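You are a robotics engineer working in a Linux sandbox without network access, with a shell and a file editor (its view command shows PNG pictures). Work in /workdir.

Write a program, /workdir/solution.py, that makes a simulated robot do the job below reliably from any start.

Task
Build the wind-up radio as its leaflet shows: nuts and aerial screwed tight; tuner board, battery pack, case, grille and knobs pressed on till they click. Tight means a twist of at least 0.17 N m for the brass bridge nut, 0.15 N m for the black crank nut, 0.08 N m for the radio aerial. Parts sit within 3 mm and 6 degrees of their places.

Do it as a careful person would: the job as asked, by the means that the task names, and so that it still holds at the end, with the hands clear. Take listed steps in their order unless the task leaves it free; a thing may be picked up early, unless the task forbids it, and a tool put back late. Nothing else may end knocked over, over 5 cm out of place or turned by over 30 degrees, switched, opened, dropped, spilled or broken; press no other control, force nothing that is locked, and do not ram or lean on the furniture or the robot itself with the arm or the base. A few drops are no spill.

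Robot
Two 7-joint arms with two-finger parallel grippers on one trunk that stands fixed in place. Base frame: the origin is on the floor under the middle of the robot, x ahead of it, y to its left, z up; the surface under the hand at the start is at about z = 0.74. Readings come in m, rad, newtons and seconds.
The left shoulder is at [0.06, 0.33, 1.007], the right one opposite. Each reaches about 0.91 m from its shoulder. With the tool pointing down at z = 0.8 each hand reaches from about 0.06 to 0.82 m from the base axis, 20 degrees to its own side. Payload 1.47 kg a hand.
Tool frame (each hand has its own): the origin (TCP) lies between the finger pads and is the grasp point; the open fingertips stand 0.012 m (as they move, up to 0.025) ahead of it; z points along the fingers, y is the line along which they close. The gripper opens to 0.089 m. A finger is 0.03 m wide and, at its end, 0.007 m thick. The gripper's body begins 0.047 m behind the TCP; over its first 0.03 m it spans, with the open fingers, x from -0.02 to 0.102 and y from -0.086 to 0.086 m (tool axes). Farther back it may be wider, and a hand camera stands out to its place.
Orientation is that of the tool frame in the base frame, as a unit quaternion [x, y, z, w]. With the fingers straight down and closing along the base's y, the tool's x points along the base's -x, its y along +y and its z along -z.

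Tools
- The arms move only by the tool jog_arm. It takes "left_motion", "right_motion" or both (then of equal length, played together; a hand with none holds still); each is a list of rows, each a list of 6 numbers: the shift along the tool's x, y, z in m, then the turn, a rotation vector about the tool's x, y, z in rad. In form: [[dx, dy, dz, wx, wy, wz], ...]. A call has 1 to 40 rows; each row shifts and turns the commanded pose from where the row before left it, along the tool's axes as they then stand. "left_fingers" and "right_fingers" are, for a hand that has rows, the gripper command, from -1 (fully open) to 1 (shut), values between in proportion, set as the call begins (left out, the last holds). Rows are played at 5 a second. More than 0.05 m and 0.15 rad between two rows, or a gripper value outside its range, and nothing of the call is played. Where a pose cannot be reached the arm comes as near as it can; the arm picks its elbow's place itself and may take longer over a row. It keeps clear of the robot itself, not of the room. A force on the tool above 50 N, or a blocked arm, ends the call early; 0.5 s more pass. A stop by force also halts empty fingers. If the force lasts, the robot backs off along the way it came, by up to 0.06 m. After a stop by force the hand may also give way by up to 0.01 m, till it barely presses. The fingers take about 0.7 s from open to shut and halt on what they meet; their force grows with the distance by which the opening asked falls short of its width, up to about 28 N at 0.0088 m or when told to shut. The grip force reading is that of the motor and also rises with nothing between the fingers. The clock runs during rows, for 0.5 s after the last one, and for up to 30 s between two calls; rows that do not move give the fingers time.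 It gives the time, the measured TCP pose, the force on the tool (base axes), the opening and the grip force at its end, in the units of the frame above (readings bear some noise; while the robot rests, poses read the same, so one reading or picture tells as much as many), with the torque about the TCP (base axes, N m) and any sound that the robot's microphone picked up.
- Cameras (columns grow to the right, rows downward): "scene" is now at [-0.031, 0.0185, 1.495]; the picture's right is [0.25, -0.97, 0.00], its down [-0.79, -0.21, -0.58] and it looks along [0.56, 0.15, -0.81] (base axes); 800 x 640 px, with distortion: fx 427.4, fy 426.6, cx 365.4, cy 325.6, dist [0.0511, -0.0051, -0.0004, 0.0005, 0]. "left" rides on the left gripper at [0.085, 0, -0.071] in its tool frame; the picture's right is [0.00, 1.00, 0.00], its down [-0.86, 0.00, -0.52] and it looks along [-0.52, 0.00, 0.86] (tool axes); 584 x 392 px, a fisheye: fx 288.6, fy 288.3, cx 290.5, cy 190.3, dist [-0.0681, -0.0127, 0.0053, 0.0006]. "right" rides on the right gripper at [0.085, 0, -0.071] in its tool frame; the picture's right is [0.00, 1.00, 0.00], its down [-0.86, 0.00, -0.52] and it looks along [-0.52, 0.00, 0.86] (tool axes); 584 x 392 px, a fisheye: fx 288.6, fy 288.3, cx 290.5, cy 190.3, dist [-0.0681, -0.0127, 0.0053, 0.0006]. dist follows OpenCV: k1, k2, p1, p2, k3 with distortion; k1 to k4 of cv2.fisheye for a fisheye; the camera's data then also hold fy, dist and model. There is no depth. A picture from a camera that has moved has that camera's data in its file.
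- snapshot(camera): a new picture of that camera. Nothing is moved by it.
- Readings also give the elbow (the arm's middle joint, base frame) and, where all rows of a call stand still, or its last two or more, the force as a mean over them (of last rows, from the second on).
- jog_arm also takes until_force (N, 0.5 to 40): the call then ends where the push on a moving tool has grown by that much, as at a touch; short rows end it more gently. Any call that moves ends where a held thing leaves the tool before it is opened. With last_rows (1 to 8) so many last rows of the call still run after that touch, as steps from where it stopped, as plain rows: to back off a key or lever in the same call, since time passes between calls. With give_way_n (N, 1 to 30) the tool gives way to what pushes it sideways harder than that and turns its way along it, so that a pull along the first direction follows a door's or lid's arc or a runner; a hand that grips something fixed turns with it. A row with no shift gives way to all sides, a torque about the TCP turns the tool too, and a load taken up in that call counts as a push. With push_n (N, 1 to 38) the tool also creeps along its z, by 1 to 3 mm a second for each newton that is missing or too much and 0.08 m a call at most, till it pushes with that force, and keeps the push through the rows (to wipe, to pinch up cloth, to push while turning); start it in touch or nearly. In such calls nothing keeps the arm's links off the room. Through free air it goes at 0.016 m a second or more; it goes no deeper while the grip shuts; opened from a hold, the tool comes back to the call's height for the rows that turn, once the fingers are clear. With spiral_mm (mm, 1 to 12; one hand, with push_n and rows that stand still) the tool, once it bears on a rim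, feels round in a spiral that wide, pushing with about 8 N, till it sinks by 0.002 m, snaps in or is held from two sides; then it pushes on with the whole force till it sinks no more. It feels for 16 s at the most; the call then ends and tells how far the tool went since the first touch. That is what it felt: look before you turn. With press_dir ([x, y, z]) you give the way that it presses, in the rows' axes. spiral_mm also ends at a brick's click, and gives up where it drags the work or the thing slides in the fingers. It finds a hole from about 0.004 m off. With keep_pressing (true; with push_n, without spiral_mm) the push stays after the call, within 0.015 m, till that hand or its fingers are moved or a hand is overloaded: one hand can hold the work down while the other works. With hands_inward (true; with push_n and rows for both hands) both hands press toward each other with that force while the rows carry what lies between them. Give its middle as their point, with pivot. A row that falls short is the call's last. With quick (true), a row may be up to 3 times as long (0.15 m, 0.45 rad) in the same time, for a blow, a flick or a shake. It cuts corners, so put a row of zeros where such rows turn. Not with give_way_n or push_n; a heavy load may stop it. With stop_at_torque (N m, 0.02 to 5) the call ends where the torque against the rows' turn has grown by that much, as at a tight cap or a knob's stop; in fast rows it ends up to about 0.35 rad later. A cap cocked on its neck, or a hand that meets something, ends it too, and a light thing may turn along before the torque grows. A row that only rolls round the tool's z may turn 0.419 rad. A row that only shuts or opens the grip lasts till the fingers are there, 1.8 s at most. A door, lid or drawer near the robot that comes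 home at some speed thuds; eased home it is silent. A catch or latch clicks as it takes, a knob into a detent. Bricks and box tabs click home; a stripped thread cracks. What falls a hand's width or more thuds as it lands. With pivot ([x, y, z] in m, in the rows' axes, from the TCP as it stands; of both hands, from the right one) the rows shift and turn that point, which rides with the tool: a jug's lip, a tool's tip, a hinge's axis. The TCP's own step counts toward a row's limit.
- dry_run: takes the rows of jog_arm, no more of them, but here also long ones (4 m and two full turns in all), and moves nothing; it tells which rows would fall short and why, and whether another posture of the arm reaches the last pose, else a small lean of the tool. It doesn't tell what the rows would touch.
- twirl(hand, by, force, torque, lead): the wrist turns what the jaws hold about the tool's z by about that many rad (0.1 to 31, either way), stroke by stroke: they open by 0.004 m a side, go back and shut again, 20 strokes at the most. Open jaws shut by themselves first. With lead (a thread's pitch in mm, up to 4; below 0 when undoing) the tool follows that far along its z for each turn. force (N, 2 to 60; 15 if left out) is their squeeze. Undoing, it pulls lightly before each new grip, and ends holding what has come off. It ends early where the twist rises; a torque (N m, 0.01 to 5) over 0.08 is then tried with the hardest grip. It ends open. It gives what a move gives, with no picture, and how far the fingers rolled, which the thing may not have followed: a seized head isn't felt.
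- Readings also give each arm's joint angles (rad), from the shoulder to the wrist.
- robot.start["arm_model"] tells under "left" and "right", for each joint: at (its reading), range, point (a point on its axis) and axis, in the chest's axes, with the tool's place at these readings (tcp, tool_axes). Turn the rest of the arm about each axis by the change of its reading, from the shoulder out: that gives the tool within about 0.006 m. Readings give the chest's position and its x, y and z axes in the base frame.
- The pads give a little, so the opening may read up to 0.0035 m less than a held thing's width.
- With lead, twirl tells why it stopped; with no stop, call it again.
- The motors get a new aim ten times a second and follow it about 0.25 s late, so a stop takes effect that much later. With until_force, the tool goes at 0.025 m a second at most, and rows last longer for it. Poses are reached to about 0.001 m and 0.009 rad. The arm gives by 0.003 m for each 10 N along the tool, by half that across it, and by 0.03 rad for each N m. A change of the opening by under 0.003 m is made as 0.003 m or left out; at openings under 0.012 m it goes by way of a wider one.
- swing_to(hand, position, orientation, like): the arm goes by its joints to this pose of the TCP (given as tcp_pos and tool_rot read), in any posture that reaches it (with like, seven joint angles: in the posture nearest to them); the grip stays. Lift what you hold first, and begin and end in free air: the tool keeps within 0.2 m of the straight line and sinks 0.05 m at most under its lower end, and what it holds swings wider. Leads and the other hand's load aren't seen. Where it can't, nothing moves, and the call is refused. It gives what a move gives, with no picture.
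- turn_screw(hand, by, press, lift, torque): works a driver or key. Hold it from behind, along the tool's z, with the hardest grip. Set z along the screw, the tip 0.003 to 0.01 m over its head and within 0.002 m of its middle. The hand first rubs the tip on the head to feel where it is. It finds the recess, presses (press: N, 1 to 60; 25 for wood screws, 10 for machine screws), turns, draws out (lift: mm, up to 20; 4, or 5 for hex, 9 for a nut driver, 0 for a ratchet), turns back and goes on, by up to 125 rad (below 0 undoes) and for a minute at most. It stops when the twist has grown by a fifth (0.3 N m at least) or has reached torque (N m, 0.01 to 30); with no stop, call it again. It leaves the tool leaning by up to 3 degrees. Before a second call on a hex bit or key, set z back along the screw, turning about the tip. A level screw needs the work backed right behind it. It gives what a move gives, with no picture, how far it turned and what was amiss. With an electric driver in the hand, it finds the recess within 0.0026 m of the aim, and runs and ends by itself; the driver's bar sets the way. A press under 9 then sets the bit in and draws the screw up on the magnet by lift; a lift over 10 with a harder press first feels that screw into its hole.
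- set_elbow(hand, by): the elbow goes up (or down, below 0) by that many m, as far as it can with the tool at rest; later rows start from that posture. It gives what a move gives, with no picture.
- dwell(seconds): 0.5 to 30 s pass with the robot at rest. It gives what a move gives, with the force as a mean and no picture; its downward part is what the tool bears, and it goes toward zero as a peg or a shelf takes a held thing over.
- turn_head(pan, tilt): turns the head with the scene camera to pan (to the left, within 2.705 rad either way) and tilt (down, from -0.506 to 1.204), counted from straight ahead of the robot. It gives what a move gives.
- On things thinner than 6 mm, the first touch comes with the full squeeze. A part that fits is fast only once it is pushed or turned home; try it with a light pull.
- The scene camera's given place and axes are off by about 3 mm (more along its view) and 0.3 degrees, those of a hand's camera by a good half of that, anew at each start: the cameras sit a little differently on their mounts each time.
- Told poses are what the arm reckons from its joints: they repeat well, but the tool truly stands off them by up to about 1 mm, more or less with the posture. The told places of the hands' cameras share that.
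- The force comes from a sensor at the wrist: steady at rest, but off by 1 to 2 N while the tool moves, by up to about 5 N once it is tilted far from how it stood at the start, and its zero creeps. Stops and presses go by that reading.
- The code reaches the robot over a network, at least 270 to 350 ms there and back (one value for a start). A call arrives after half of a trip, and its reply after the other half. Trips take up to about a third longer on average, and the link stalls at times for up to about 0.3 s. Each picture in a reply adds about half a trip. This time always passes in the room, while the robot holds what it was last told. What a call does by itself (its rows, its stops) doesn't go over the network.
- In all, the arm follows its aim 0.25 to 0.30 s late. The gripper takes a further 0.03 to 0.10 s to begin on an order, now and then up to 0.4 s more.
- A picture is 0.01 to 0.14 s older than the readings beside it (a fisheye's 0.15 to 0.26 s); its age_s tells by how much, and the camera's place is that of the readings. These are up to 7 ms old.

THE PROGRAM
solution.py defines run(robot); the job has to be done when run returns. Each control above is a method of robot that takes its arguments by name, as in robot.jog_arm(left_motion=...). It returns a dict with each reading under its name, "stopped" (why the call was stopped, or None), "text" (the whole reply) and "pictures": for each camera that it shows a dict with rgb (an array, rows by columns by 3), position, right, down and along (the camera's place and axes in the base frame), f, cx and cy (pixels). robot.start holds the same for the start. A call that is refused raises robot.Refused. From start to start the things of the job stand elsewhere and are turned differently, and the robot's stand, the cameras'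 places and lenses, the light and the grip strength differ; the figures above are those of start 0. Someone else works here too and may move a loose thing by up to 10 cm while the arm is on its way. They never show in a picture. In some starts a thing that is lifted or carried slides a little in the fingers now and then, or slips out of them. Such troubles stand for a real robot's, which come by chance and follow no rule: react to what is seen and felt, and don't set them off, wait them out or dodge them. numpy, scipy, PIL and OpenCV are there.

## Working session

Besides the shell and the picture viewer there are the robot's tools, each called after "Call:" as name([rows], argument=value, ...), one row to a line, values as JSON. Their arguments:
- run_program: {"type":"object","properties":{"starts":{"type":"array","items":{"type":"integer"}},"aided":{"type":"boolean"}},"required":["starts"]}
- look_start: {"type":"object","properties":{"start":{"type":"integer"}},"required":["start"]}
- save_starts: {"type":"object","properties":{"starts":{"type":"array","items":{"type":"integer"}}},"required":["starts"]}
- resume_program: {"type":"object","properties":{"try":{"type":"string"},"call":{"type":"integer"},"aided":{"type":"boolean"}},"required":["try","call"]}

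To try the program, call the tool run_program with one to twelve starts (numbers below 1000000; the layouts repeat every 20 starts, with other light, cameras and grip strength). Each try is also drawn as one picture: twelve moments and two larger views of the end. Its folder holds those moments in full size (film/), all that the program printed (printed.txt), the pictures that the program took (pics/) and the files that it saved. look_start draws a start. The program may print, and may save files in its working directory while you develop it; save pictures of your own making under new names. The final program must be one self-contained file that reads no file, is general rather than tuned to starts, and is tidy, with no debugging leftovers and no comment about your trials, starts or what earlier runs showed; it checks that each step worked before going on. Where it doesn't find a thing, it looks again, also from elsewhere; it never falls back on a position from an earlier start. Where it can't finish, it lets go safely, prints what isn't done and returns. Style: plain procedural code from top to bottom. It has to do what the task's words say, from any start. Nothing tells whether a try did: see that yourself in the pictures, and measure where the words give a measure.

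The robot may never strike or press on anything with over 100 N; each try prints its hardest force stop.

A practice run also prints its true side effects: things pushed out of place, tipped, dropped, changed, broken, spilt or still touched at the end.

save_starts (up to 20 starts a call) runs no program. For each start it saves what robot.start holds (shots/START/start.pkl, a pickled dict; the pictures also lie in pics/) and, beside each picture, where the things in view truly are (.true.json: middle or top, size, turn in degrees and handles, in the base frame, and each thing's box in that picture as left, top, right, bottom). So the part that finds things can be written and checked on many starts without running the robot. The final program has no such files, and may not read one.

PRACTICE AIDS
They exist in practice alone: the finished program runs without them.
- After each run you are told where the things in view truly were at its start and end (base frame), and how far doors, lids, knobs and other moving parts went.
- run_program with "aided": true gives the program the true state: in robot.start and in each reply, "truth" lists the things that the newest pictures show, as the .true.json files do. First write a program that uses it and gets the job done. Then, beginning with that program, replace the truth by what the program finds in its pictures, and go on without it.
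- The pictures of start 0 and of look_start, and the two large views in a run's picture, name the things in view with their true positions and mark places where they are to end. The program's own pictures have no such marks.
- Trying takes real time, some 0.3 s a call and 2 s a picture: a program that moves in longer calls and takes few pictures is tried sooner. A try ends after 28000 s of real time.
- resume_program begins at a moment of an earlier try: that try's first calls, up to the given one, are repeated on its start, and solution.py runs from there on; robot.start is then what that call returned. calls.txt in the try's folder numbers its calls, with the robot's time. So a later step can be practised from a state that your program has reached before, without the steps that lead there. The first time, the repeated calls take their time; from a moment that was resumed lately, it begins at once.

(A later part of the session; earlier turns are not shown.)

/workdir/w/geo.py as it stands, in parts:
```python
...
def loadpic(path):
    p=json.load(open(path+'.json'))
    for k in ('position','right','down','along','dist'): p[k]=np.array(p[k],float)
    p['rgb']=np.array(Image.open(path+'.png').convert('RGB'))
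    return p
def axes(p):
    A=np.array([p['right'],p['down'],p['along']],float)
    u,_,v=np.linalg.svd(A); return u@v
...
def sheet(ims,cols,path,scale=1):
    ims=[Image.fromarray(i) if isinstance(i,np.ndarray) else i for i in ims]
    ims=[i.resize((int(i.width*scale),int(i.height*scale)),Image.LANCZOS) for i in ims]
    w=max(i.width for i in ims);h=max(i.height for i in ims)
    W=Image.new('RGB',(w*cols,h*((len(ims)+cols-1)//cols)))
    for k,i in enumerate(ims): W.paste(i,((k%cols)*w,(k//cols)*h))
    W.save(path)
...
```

```bash
mkdir -p /workdir/w/src; cd /workdir/w
cat > src/a_models.py <<'EOF'
"""Builds the wind-up radio of the leaflet.

Every part is known as a few simple solids. The hand cameras find the parts by colour and fit the solids to their
edges. A part that lies badly is laid down afresh until it can be taken the way it goes in; it is then set over its
place by sight, put in by feel, and looked at again before the next one is begun.
"""
import itertools
from types import SimpleNamespace

import cv2
import numpy as np
from scipy.spatial.transform import Rotation

MM = 0.001
TABLE = 0.74
UP = np.array([0.0, 0.0, 1.0])

# ---------------------------------------------------------------------------------------------------- the things

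STUFFS = ["table", "wood", "paper", "teal", "blue", "red", "orange", "yellow", "lime", "green", "white", "cream",
          "brass", "steel", "grey", "black", "slate", "hole"]


def disc(stuff, radius, z0, z1, x=0, y=0, top_radius=None):
    """An upright cylinder or cone, given in mm."""
    return [0, x * MM, y * MM, z0 * MM, z1 * MM, radius * MM, (top_radius or radius) * MM, STUFFS.index(stuff)]


def block(stuff, length, width, z0, z1, x=0, y=0):
    """A box, given in mm."""
    return [1, x * MM, y * MM, z0 * MM, z1 * MM, length * MM / 2, width * MM / 2, STUFFS.index(stuff)]


def bore(radius, z0, z1, x=0, y=0):
    """A hole, as a plug that just shows on the faces at z0 and z1."""
    return disc("hole", radius, z0 - 0.05, z1 + 0.05, x, y)


# Each in its own frame: the origin under its middle, z up as it sits in the radio.
SHAPES = {kind: np.array(solids) for kind, solids in {
    "chassis": [block("slate", 242, 154, 0, 8),
                block("slate", 232, 2.5, 8, 14, y=70.75), block("slate", 232, 2.5, 8, 14, y=-70.75),
                block("slate", 2.5, 139, 8, 14, x=114.75), block("slate", 2.5, 139, 8, 14, x=-114.75),
                disc("steel", 2.5, 8, 66, -92, 35), disc("steel", 2.5, 8, 112, -50, 35),
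                disc("steel", 2.5, 8, 55, -15.5, 35), disc("steel", 2.5, 8, 55, 14, 35),
                disc("steel", 2.5, 8, 66, 72, 35),
                disc("grey", 17.3, 8, 18, 41, 35), bore(14.3, 9, 18, 41, 35),
                disc("grey", 20.3, 8, 18, -72, -35), bore(16.8, 9, 18, -72, -35),
                disc("grey", 5, 8, 16, -16, -47), disc("grey", 5, 8, 16, 19, -23), disc("grey", 5, 8, 16, 54, -47),
                disc("grey", 2.5, 16, 22, -16, -47), disc("grey", 2.5, 16, 22, 19, -23),
                disc("grey", 2.5, 16, 22, 54, -47),
                block("grey", 22, 36, 8, 22, 96, -35), block("hole", 16, 30, 9, 22.05, 96, -35)],
    "case": [block("teal", 238, 150, 0, 64), block("black", 76, 20, 64, 78, 18, 17),
             block("paper", 72, 17.5, 77, 78.05, 18, 17),
             disc("teal", 24.5, 64, 72, -72, -35), bore(21.5, 65, 72, -72, -35), bore(9, 63, 64, -50, 35),
             bore(4.5, 63, 64, -4, -31), bore(4.5, 63, 64, 42, -31),
             disc("steel", 7, 64, 74, 100, 55), bore(3, 65, 74, 100, 55)],
    "rack": [block("wood", 270, 170, 0, 14), bore(17, 5, 14, 80, -14),
             disc("wood", 2.2, 14, 26, -105, -15), disc("wood", 2.2, 14, 26, -50, -15),
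             disc("wood", 2.2, 14, 26, -105, 50), disc("wood", 2.2, 14, 26, -30, 50), disc("wood", 2.2, 14, 26, 40, 50)],
    "leaflet": [block("paper", 390, 310, 0, 3)],
    "bridge": [block("blue", 190, 26, 0, 6), bore(3.3, 0, 6, -82), bore(8.5, 0, 6, -40), bore(3.3, 0, 6, -5.5),
               bore(3.3, 0, 6, 24), bore(3.3, 0, 6, 82)],
    "tuner": [block("green", 84, 38, 0, 2), bore(3, 0, 2, -35, -12), bore(3, 0, 2, 0, 12), bore(3, 0, 2, 35, -12),
              block("white", 20, 20, 2, 16, -23, 4), disc("steel", 8.5, 2, 14, 23, 4),
              disc("brass", 3, 16, 62, -23, 4), disc("brass", 3, 14, 62, 23, 4), block("black", 15, 7, 2, 5, 0, -8)],
    "battery": [block("lime", 15, 28.5, 0, 50)],
    "red gear": [disc("red", 6.3, 0, 14.5), disc("red", 7.6, 14.5, 24), disc("red", 18.5, 24, 33), bore(2.9, 0, 33)],
    "knob": [disc("orange", 12.3, 0, 16), bore(3.5, 0, 10)],
    "grille": [disc("white", 28.7, 0, 13), bore(25.5, 0, 10)],
    "drum": [disc("grey", 25.5, 0, 12), disc("brass", 7.5, 12, 80), bore(3, 0, 80)],
    "speaker": [disc("black", 16, 0, 20), disc("steel", 12.5, 20, 42, top_radius=26.5), disc("steel", 27.5, 42, 48),
                disc("black", 24.5, 47, 48.05)],
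    "crank": [disc("yellow", 11, 0, 8), bore(3, 0, 8), block("yellow", 47, 13.3, 0, 6, x=32.5),
              disc("black", 7, 6, 30, x=48)],
    "cream gear": [disc("cream", 8.2, 0, 15), disc("cream", 21, 15, 24.5), disc("cream", 6.2, 24.5, 34),
                   bore(2.9, 0, 34)],
    "aerial": [disc("brass", 2.5, 0, 8), disc("black", 6.5, 8, 30), disc("steel", 2.8, 30, 73), disc("steel", 2, 73, 98)],
    "dynamo": [disc("black", 14, 0, 3), disc("steel", 13.5, 3, 22), disc("brass", 6.8, 22, 32)],
    "spacer": [disc("white", 7.5, 0, 35), bore(3.1, 0, 35)],
    "brass nut": [disc("brass", 7, 0, 3.5), disc("brass", 11.8, 3.5, 14), bore(2.7, 0, 14)],
    "black nut": [disc("black", 12, 0, 16), bore(3, 0, 10)],
}.items()}

EOF
cat > src/b_geom.py <<'EOF'

# ---------------------------------------------------------------------------------------------------- geometry


def rot(vector):
    return Rotation.from_rotvec(vector).as_matrix()


def rotvec(matrix):
    return Rotation.from_matrix(matrix[:3, :3]).as_rotvec()


def frame(place=(0, 0, 0), axes=np.eye(3)):
    pose = np.eye(4)
    pose[:3, :3], pose[:3, 3] = axes, place
    return pose


def inverse(pose):
    return frame(-pose[:3, :3].T @ pose[:3, 3], pose[:3, :3].T)


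def carry(pose, points):
    return np.asarray(points) @ pose[:3, :3].T + pose[:3, 3]


def shifted(pose, by):
    return frame(pose[:3, 3] + by, pose[:3, :3])


def raised(pose, by):
    return shifted(pose, by * UP)


def turned(pose, vector, about):
    turn = rot(vector)
    return frame(turn @ (pose[:3, 3] - about) + about, turn @ pose[:3, :3])


def length(vectors):
    return np.linalg.norm(vectors, axis=-1)


def unit(vectors):
    return vectors / (length(vectors)[..., None] + 1e-12)


def tilt(pose):
    return np.arccos(np.clip(pose[2, 2], -1, 1))


def slab(start, step, low, high):
    first, second = (low - start) / step, (high - start) / step
    return np.minimum(first, second), np.maximum(first, second)


def cast(solids, starts, directions):
    """How far each ray goes until it meets a solid (inf where it doesn't), and that solid's stuff."""
    boxy, x, y, z0, z1, a, b, stuff = solids.T
    ox, oy, oz = starts[..., 0:1] - x, starts[..., 1:2] - y, starts[..., 2:3]
    dx, dy, dz = (directions[..., i:i + 1] + 1e-9 for i in range(3))
    slope = np.where(boxy, 0, (b - a) / (z1 - z0))
    radius, growth = a + slope * (oz - z0), slope * dz
    square, mixed = dx * dx + dy * dy - growth * growth, ox * dx + oy * dy - radius * growth
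    spread = mixed * mixed - square * (ox * ox + oy * oy - radius * radius)
    root = np.sqrt(np.maximum(spread, 0))
    enter, leave = (-mixed - root) / square, (-mixed + root) / square
    enter = np.where(spread < 0, np.inf, np.where((square < 0) & (growth < 0), -np.inf, enter))
    leave = np.where((square < 0) & (growth > 0), np.inf, leave)
    if boxy.any():
        (x_in, x_out), (y_in, y_out) = slab(ox, dx, -a, a), slab(oy, dy, -b, b)
        enter, leave = np.where(boxy, np.maximum(x_in, y_in), enter), np.where(boxy, np.minimum(x_out, y_out), leave)
    z_in, z_out = slab(oz, dz, z0, z1)
    enter, leave = np.maximum(enter, z_in), np.minimum(leave, z_out)
    distance = np.where((enter <= leave) & (leave > 0), enter, np.inf)
    return distance.min(-1), stuff[distance.argmin(-1)].astype(int)


def cast_at(solids, pose, starts, directions):
    return cast(solids, carry(inverse(pose), starts), directions @ pose[:3, :3])


def edges(solids, step, eye=None):
    """Points along the solids' edges and the edges' directions; with an eye also the outlines of round sides."""
    points, directions = [], []

    def line(start, end):
        count = int(np.clip(length(np.subtract(end, start)) / step, 1, 40))
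        points.append(start + (np.arange(count)[:, None] + 0.5) / count * np.subtract(end, start))
        directions.append(np.tile(unit(np.subtract(end, start)), (count, 1)))

    for boxy, x, y, z0, z1, a, b, _ in solids:
        if boxy:
            corners = [(x - a, y - b), (x + a, y - b), (x + a, y + b), (x - a, y + b)]
            for here, there in zip(corners, corners[1:] + corners[:1]):
                line((*here, z0), (*there, z0))
                line((*here, z1), (*there, z1))
                line((*here, z0), (*here, z1))
            continue
        for radius, z in ((a, z0), (b, z1)):
            angle = np.linspace(0, 2 * np.pi, int(np.clip(2 * np.pi * radius / step, 8, 60)), endpoint=False)
            cos, sin, zero = np.cos(angle), np.sin(angle), 0 * angle
            points.append(np.stack([x + radius * cos, y + radius * sin, z + zero], 1))
            directions.append(np.stack([-sin, cos, zero], 1))
        if eye is not None:
            ratio = (a + (b - a) * (eye[2] - z0) / (z1 - z0)) / np.hypot(eye[0] - x, eye[1] - y)
            for side in (-1, 1) if abs(ratio) < 1 else ():
                angle = np.arctan2(eye[1] - y, eye[0] - x) + side * np.arccos(ratio)
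                cos, sin = 1.002 * np.cos(angle), 1.002 * np.sin(angle)
                line((x + a * cos, y + a * sin, z0), (x + b * cos, y + b * sin, z1))
    return np.concatenate(points), np.concatenate(directions)


HULLS = {kind: edges(solids, 4 * MM)[0] for kind, solids in SHAPES.items()}
MIDDLES = {kind: (hull.min(0) + hull.max(0)) / 2 for kind, hull in HULLS.items()}
RADII = {kind: length(hull - MIDDLES[kind]).max() for kind, hull in HULLS.items()}
ROUND = {kind for kind, solids in SHAPES.items() if not solids[:, :3].any()}


def middle(kind, pose):
    return carry(pose, MIDDLES[kind])


def bottom(kind, pose):
    return carry(pose, HULLS[kind])[:, 2].min()


def resting(kind, axes, place, floor):
    """The pose with these axes, the middle over the place and the lowest point on the floor."""
    pose = frame(-axes @ MIDDLES[kind] + [place[0], place[1], 0], axes)
    return raised(pose, floor - bottom(kind, pose))


def tip_reach(width):
    """How far the fingertips stand ahead of the tool's origin at this opening."""
    return 0.025 - 0.013 * ((width - 0.012) / 0.077) ** 2


def fingers(width):
    """The two fingers as solids in the tool's frame."""
    half, tip = width / MM / 2, tip_reach(width) / MM
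    return np.array([solid for side in (-1, 1) for solid in (
        block("black", 30, 6.5, tip - 38, tip, y=side * (half + 3.25)),
        block("black", 30, 5.5, tip - 38, tip - 8, y=side * (half + 9.25)))])


def knuckles(width):
    """What lies behind the fingers, generously, as solids in the tool's frame."""
    half, tip = width / MM / 2, tip_reach(width) / MM
    return np.array([block("white", 50, 110, -80, -44)] + [solid for side in (-1, 1) for solid in (
        block("black", 31, 22, -70, tip - 38, y=side * (half + 11)),
        block("black", 24, 42, -70, tip - 50, y=side * (half + 35)))])

EOF
cat > src/c_fit.py <<'EOF'

# ---------------------------------------------------------------------------------------------------- seeing


def pixels(view, points):
    """Where points show in a hand camera's picture."""
    local = (points - view.eye) @ view.axes.T
    aside = np.hypot(local[..., 0], local[..., 1]) + 1e-12
    angle = np.arctan2(aside, local[..., 2])
    bent = angle * np.polyval([*view.dist[::-1], 1], angle * angle)
    return local[..., :2] * (bent / aside)[..., None] * view.focus + view.centre


def sight_lines(view, places):
    """The directions in which these places of the picture lie."""
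    flat = (places - view.centre) / view.focus
    bent = angle = np.minimum(length(flat) + 1e-12, 1.1)
    for _ in range(8):
        angle = bent / np.polyval([*view.dist[::-1], 1], angle * angle)
    return np.concatenate([unit(flat) * np.sin(angle)[..., None], np.cos(angle)[..., None]], -1) @ view.axes


def in_picture(view, places):
    high, wide = view.rgb.shape[:2]
    return ((places[..., 1] > 4) & (places[..., 1] < high - 5) & (length(places - view.centre) < wide / 2 - 12))


def sample(image, places):
    places = places.astype(np.float32).reshape(len(places), -1, 2)
    return cv2.remap(image, places[..., 0], places[..., 1], cv2.INTER_LINEAR, borderMode=cv2.BORDER_REPLICATE)


def unhidden(view, points, screens, slack=0.3 * MM):
    """Which points no screen (solids and their pose) hides from the camera."""
    distance = length(points - view.eye)
    lines = (points - view.eye) / distance[:, None]
    seen = np.ones(len(points), bool)
    for solids, pose in screens:
        seen &= cast_at(solids, pose, view.eye, lines)[0] > distance - slack
    return seen


def find_edges(view, solids, pose, screens, reach):
    """For the solids' edges in sight: the points, the normals in the picture, how far along them (px) the picture's
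    own edges lie, and how clear those are (0 to 1)."""
    step = 3 * length(pose[:3, 3] - view.eye) / view.focus[0]
    points, directions = edges(solids, step, carry(inverse(pose), view.eye))
    points, directions = carry(pose, points), directions @ pose[:3, :3].T
    keep = in_picture(view, pixels(view, points))
    keep[keep] = unhidden(view, points[keep], [(solids, pose), *screens])
    points, directions = points[keep], directions[keep]
    if len(points) == 0:
        return points, points[:, :2], points[:, 0], points[:, 0]
    places = pixels(view, points)
    along = unit(pixels(view, points + 1e-4 * directions) - places)
    normals = along[:, ::-1] * [1, -1]
    offsets = np.arange(-reach - 1.5, reach + 1.6, 0.5)
    profile = sum(sample(view.rgb, (places + aside * along)[:, None] + offsets[:, None] * normals[:, None])
                  for aside in (-1, 0, 1)) / 3
    change = length(profile[:, 4:] - profile[:, :-4])
    peak = (change[:, 1:-1] >= change[:, :-2]) & (change[:, 1:-1] > change[:, 2:])
    merit = peak * np.sqrt(change[:, 1:-1]) * np.exp(-(offsets[3:-3] / reach) ** 2)
    best, rows = merit.argmax(1) + 1, np.arange(len(points))
    before, top, after = (change[rows, best + i] for i in (-1, 0, 1))
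    gap = offsets[best + 2] + np.clip(0.25 * (after - before) / (2 * top - before - after + 1e-9), -0.25, 0.25)
    return points, normals, gap, (merit.max(1) > 0) * top ** 2 / (top ** 2 + 0.06 ** 2)


def fit(solids, pose, views, spread, screens=(), axes=np.eye(3), reaches=(6, 4, 3, 2, 2)):
    """Moves the solids till their edges lie on those of the pictures.

    spread tells how far the pose may be off, along and about the given axes. Gives the pose and the share of the
    edges that were found where they should be."""
    pivot = edges(solids, 0.01)[0].mean(0)
    guess, share = pose, 0.0
    for reach in reaches:
        centre, rows, gaps, clarity = carry(pose, pivot), [], [], []
        for view in views:
            points, normals, gap, clear = find_edges(view, solids, pose, [*view.screens, *screens], reach)
            places = pixels(view, points)
            slopes = np.stack([((pixels(view, points + 1e-5 * axis) - places) * normals).sum(1) for axis in np.eye(3)], 1)
            rows.append(np.hstack([slopes @ axes, np.cross(points - centre, slopes) @ axes]) / 1e-5 * spread)
            gaps.append(gap)
            clarity.append(clear)
        rows, gaps, clarity = np.concatenate(rows), np.concatenate(gaps), np.concatenate(clarity)
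        if len(gaps) < 12:
            return pose, 0.0
        drift = np.concatenate([(centre - carry(guess, pivot)) @ axes, rotvec(pose @ inverse(guess)) @ axes]) / spread
        step = np.zeros(6)
        for _ in range(5):
            weight = min(1.0, 40 / len(gaps)) * clarity / (1 + ((gaps - rows @ step) / (reach / 4)) ** 2)
            step = np.linalg.solve(rows.T * weight @ rows + np.eye(6), rows.T * weight @ gaps - drift)
        share = np.mean(clarity * (np.abs(gaps - rows @ step) < 0.8))
        step *= spread
        pose = shifted(turned(pose, axes @ step[3:], centre), axes @ step[:3])
    return pose, share


def make_view(picture, tool, width, offset):
    """A hand camera's picture with all that is needed to measure in it; offset corrects the camera's place."""
    left, _, right = np.linalg.svd(np.array([picture["right"], picture["down"], picture["along"]]))
    return SimpleNamespace(rgb=picture["rgb"].astype(np.float32) / 255, axes=left @ right, tool=tool,
                           eye=picture["position"] + tool[:3, :3] @ offset, dist=np.array(picture["dist"]),
                           focus=np.array([picture["f"], picture["fy"]]),
                           centre=np.array([picture["cx"], picture["cy"]]),
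                           screens=[(np.vstack([fingers(width), knuckles(width)]), tool)])

EOF
cat > lib.py <<'EOF'
import glob,sys,os,pickle,json,time
for _f in sorted(glob.glob('/workdir/w/src/*.py')): exec(compile(open(_f).read(),_f,'exec'))
from PIL import Image
from geo import sheet
np.set_printoptions(precision=2,suppress=True,linewidth=170)
def shotview(x,off=np.zeros(3),own=True):
    v=make_view(x['pic'],frame(*x['tool']),x['w'],off); v.tag=x['tag']; v.name=x['name']; v.hand=x.get('hand'); v.width=x['w']; return v
def truth(s):
    return json.load(open(f'/workdir/shots/{s%20}/pics/000_scene.true.json'))['things']
KIND={'radio chassis':'chassis','spring drum':'drum','cream gear':'cream gear','red gear':'red gear','small dynamo':'dynamo','white spacer':'spacer','blue gear bridge':'bridge','small loudspeaker':'speaker','yellow crank':'crank','brass bridge nut':'brass nut','tuner board':'tuner','green battery pack':'battery','teal radio case':'case','speaker grille':'grille'}
def truepose(t):
    k=KIND[t['name']]; R=rot([0,0,np.radians(t['yaw'])]); return k,frame(np.array(t['centre'])-R@MIDDLES[k],R)
def overlay(v,items,z=3,pad=12,gamma=.7,crop=True,size=None):
    im=(255*np.clip(v.rgb,0,1)**gamma).astype(np.uint8); P=[]
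    for solids,pose in items:
        pts,_=edges(solids,.0015,carry(inverse(pose),v.eye)); pts=carry(pose,pts)
        pts=pts[unhidden(v,pts,[(solids,pose)])]; P.append(pixels(v,pts))
    P=np.concatenate(P) if P else np.zeros((0,2)); x0=y0=0
    if crop and len(P):
        c=(P.min(0)+P.max(0))/2; h=(P.max(0)-P.min(0))/2+pad
        if size: h=h.max()*np.ones(2); z=size/2/h[0]
        x0,y0=c-h; W,H=(2*h*z).astype(int)
    else: W,H=int(im.shape[1]*z),int(im.shape[0]*z)
    im=cv2.warpAffine(im,np.array([[z,0,-x0*z],[0,z,-y0*z]],float),(int(W),int(H)),flags=cv2.INTER_CUBIC)
    for p in P: cv2.circle(im,(int((p[0]-x0)*z*16),int((p[1]-y0)*z*16)),12,(255,0,255),-1,cv2.LINE_AA,4)
    return im
EOF
cat > t1.py <<'EOF'
from lib import *
ims=[]
sh=pickle.load(open('../runs/005_start8/shots.pkl','rb'))
v=shotview(sh[1]); ims.append(overlay(v,[(fingers(v.width),v.tool)],z=2.2,gamma=.45))
sh=pickle.load(open('../runs/004_start9/shots.pkl','rb'))
v=shotview(sh[3]); ims.append(overlay(v,[(fingers(v.width),v.tool),(knuckles(v.width),v.tool)],z=1.5,gamma=.45,crop=False)[200:])
sh=pickle.load(open('../runs/004_start26/shots.pkl','rb'))
V=[shotview(x) for x in sh if x['tag']=='around']
T=truth(26)
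for n,i in (('radio chassis',(4,5)),('teal radio case',(13,18))):
    k,P=truepose([t for t in T if t['name']==n][0]); vs=[v for v in V if v.name==n]
    t=time.time(); Q,q=fit(SHAPES[k],P,vs,np.array([.005]*3+[.03]*3)); print(k,(Q-P)[:3,3]*1e3,np.degrees(rotvec(Q@inverse(P))),q,time.time()-t)
    for j in i: ims.append(overlay(V[j],[(SHAPES[k],Q)],z=2.4,gamma=.6)[:620,:900])
sheet(ims,2,'a.png')
EOF
python3 t1.py
```

```text
chassis [-0.07  0.2   3.44] [-0.09  0.1   0.02] 0.3495756 0.5448925495147705
case [ 0.21 -0.62  0.2 ] [ 0.12 -0.01 -0.11] 0.3388877 0.24764108657836914
```

View /workdir/w/a.png

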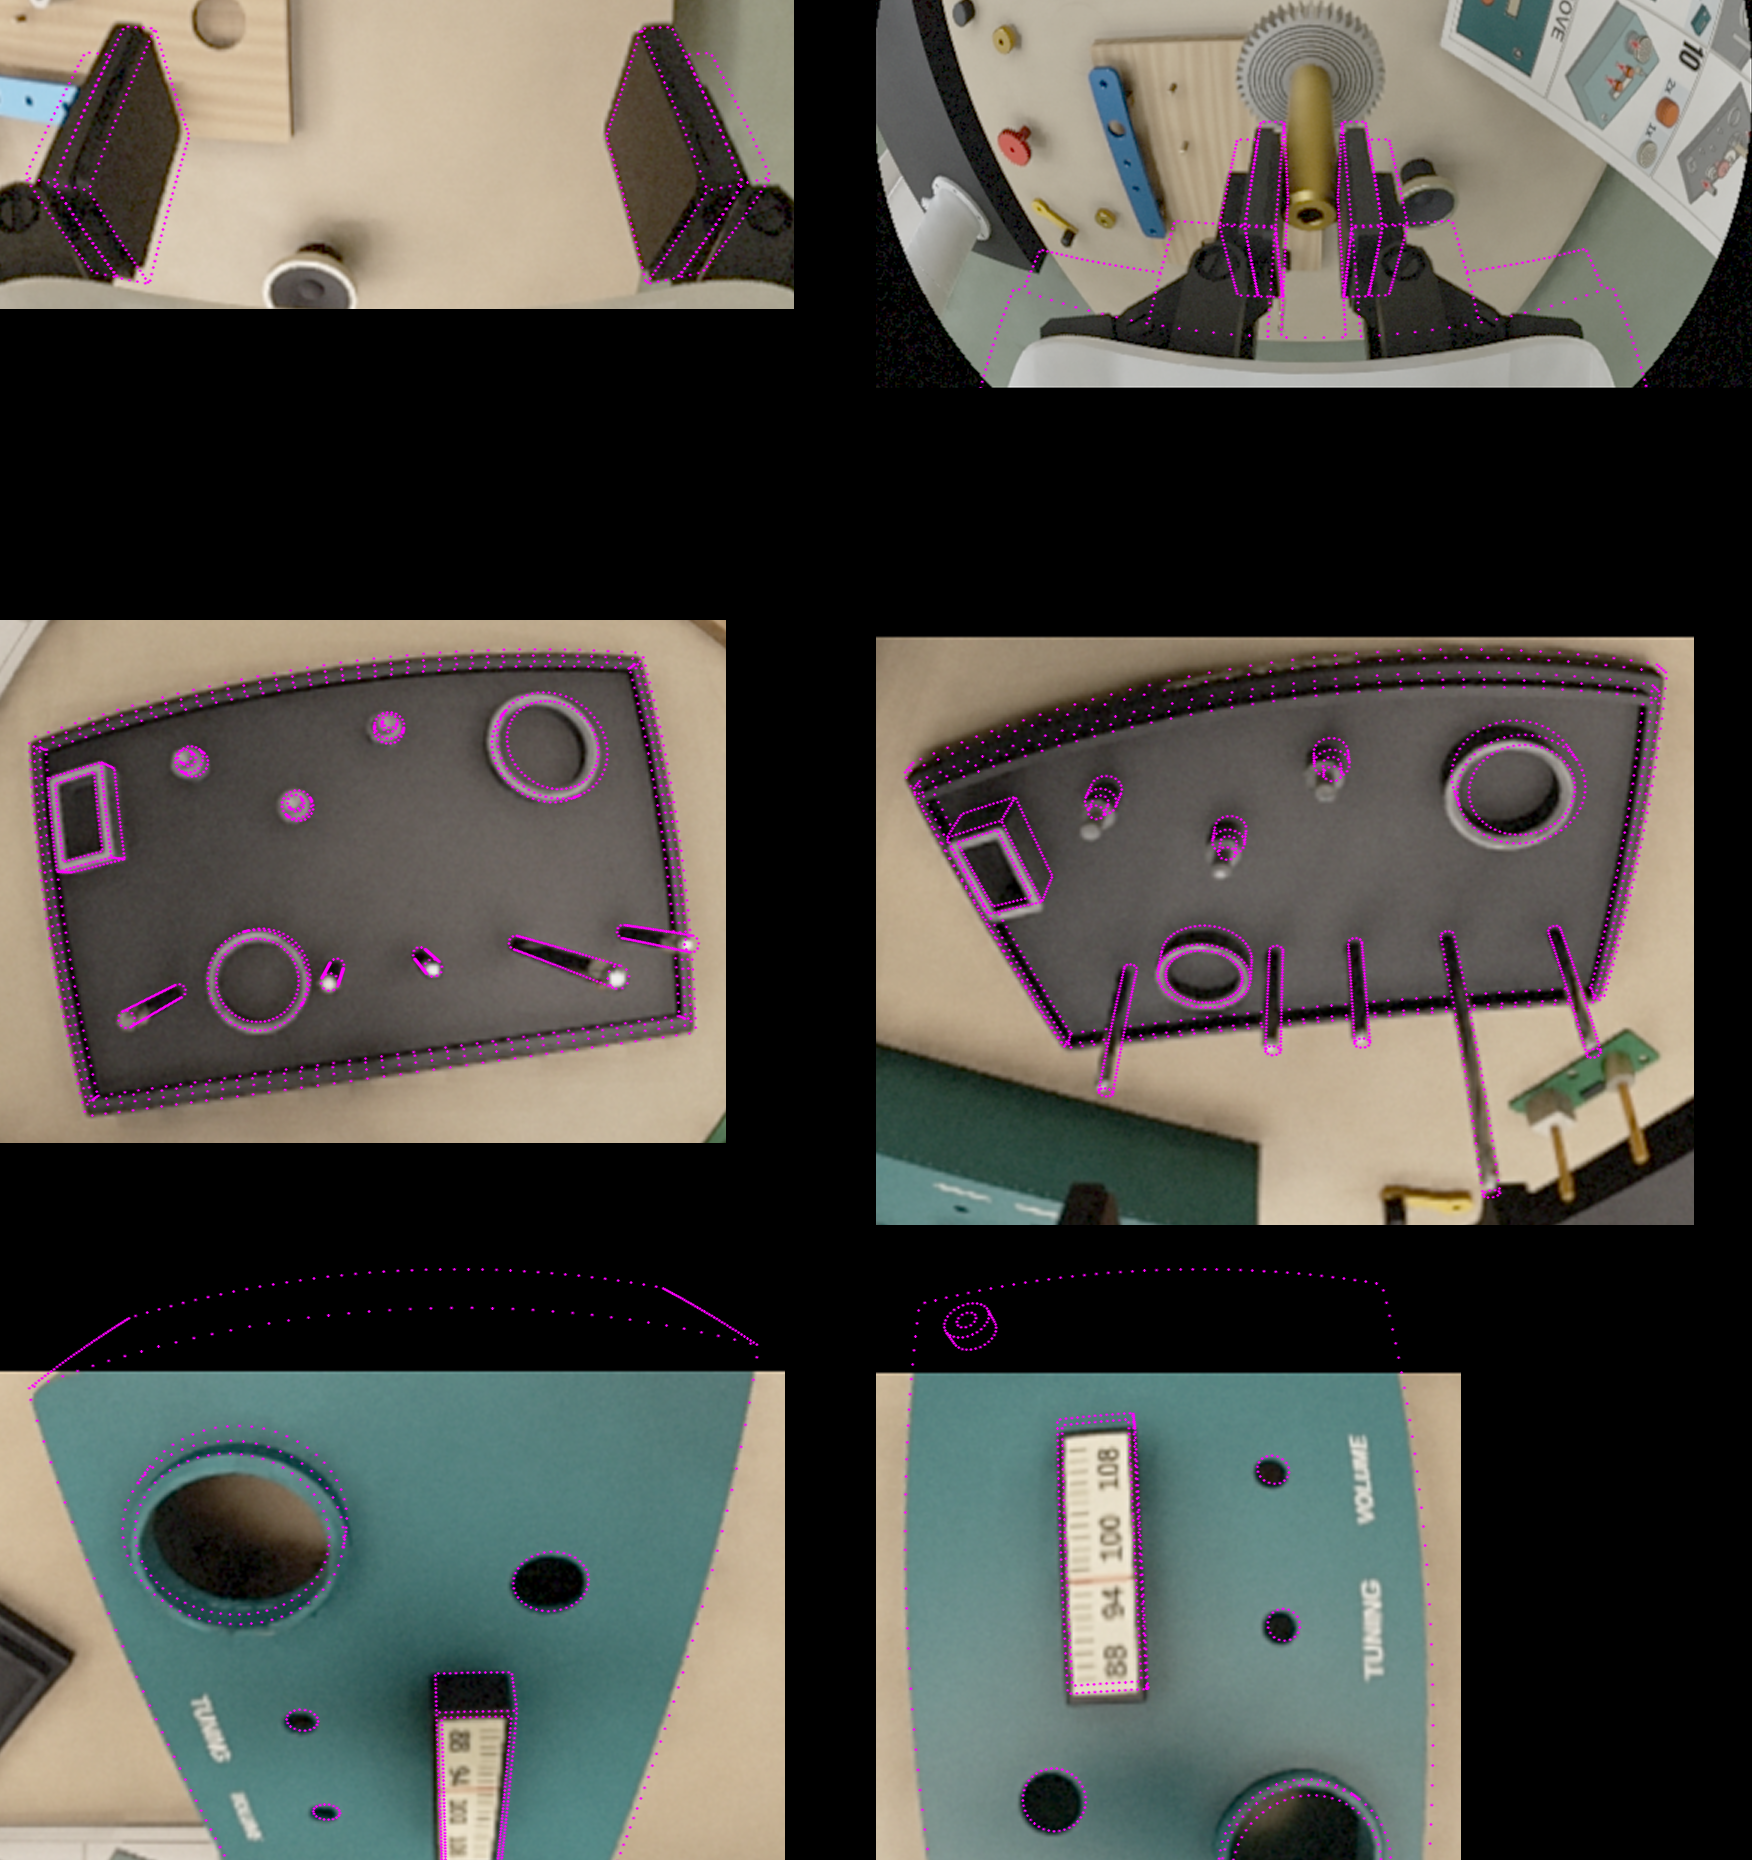

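```bash
cd /workdir; ls; ls w w/src runs
```

```text
pics
runs
shots
solution.py
start0
w
runs:
002_start0
003_start1
003_start10
003_start4
004_start26
004_start29
004_start6
004_start9
005_start0
005_start1
005_start10
005_start12
005_start13
005_start15
005_start16
005_start18
005_start2
005_start4
005_start6
005_start8
006_start0

w:
__pycache__
a.png
b.png
dev0.py
geo.py
kin.py
leaf.png
leaf.py
lib.py
m1.py
src
t1.py

w/src:
a_models.py
b_geom.py
c_fit.py
```

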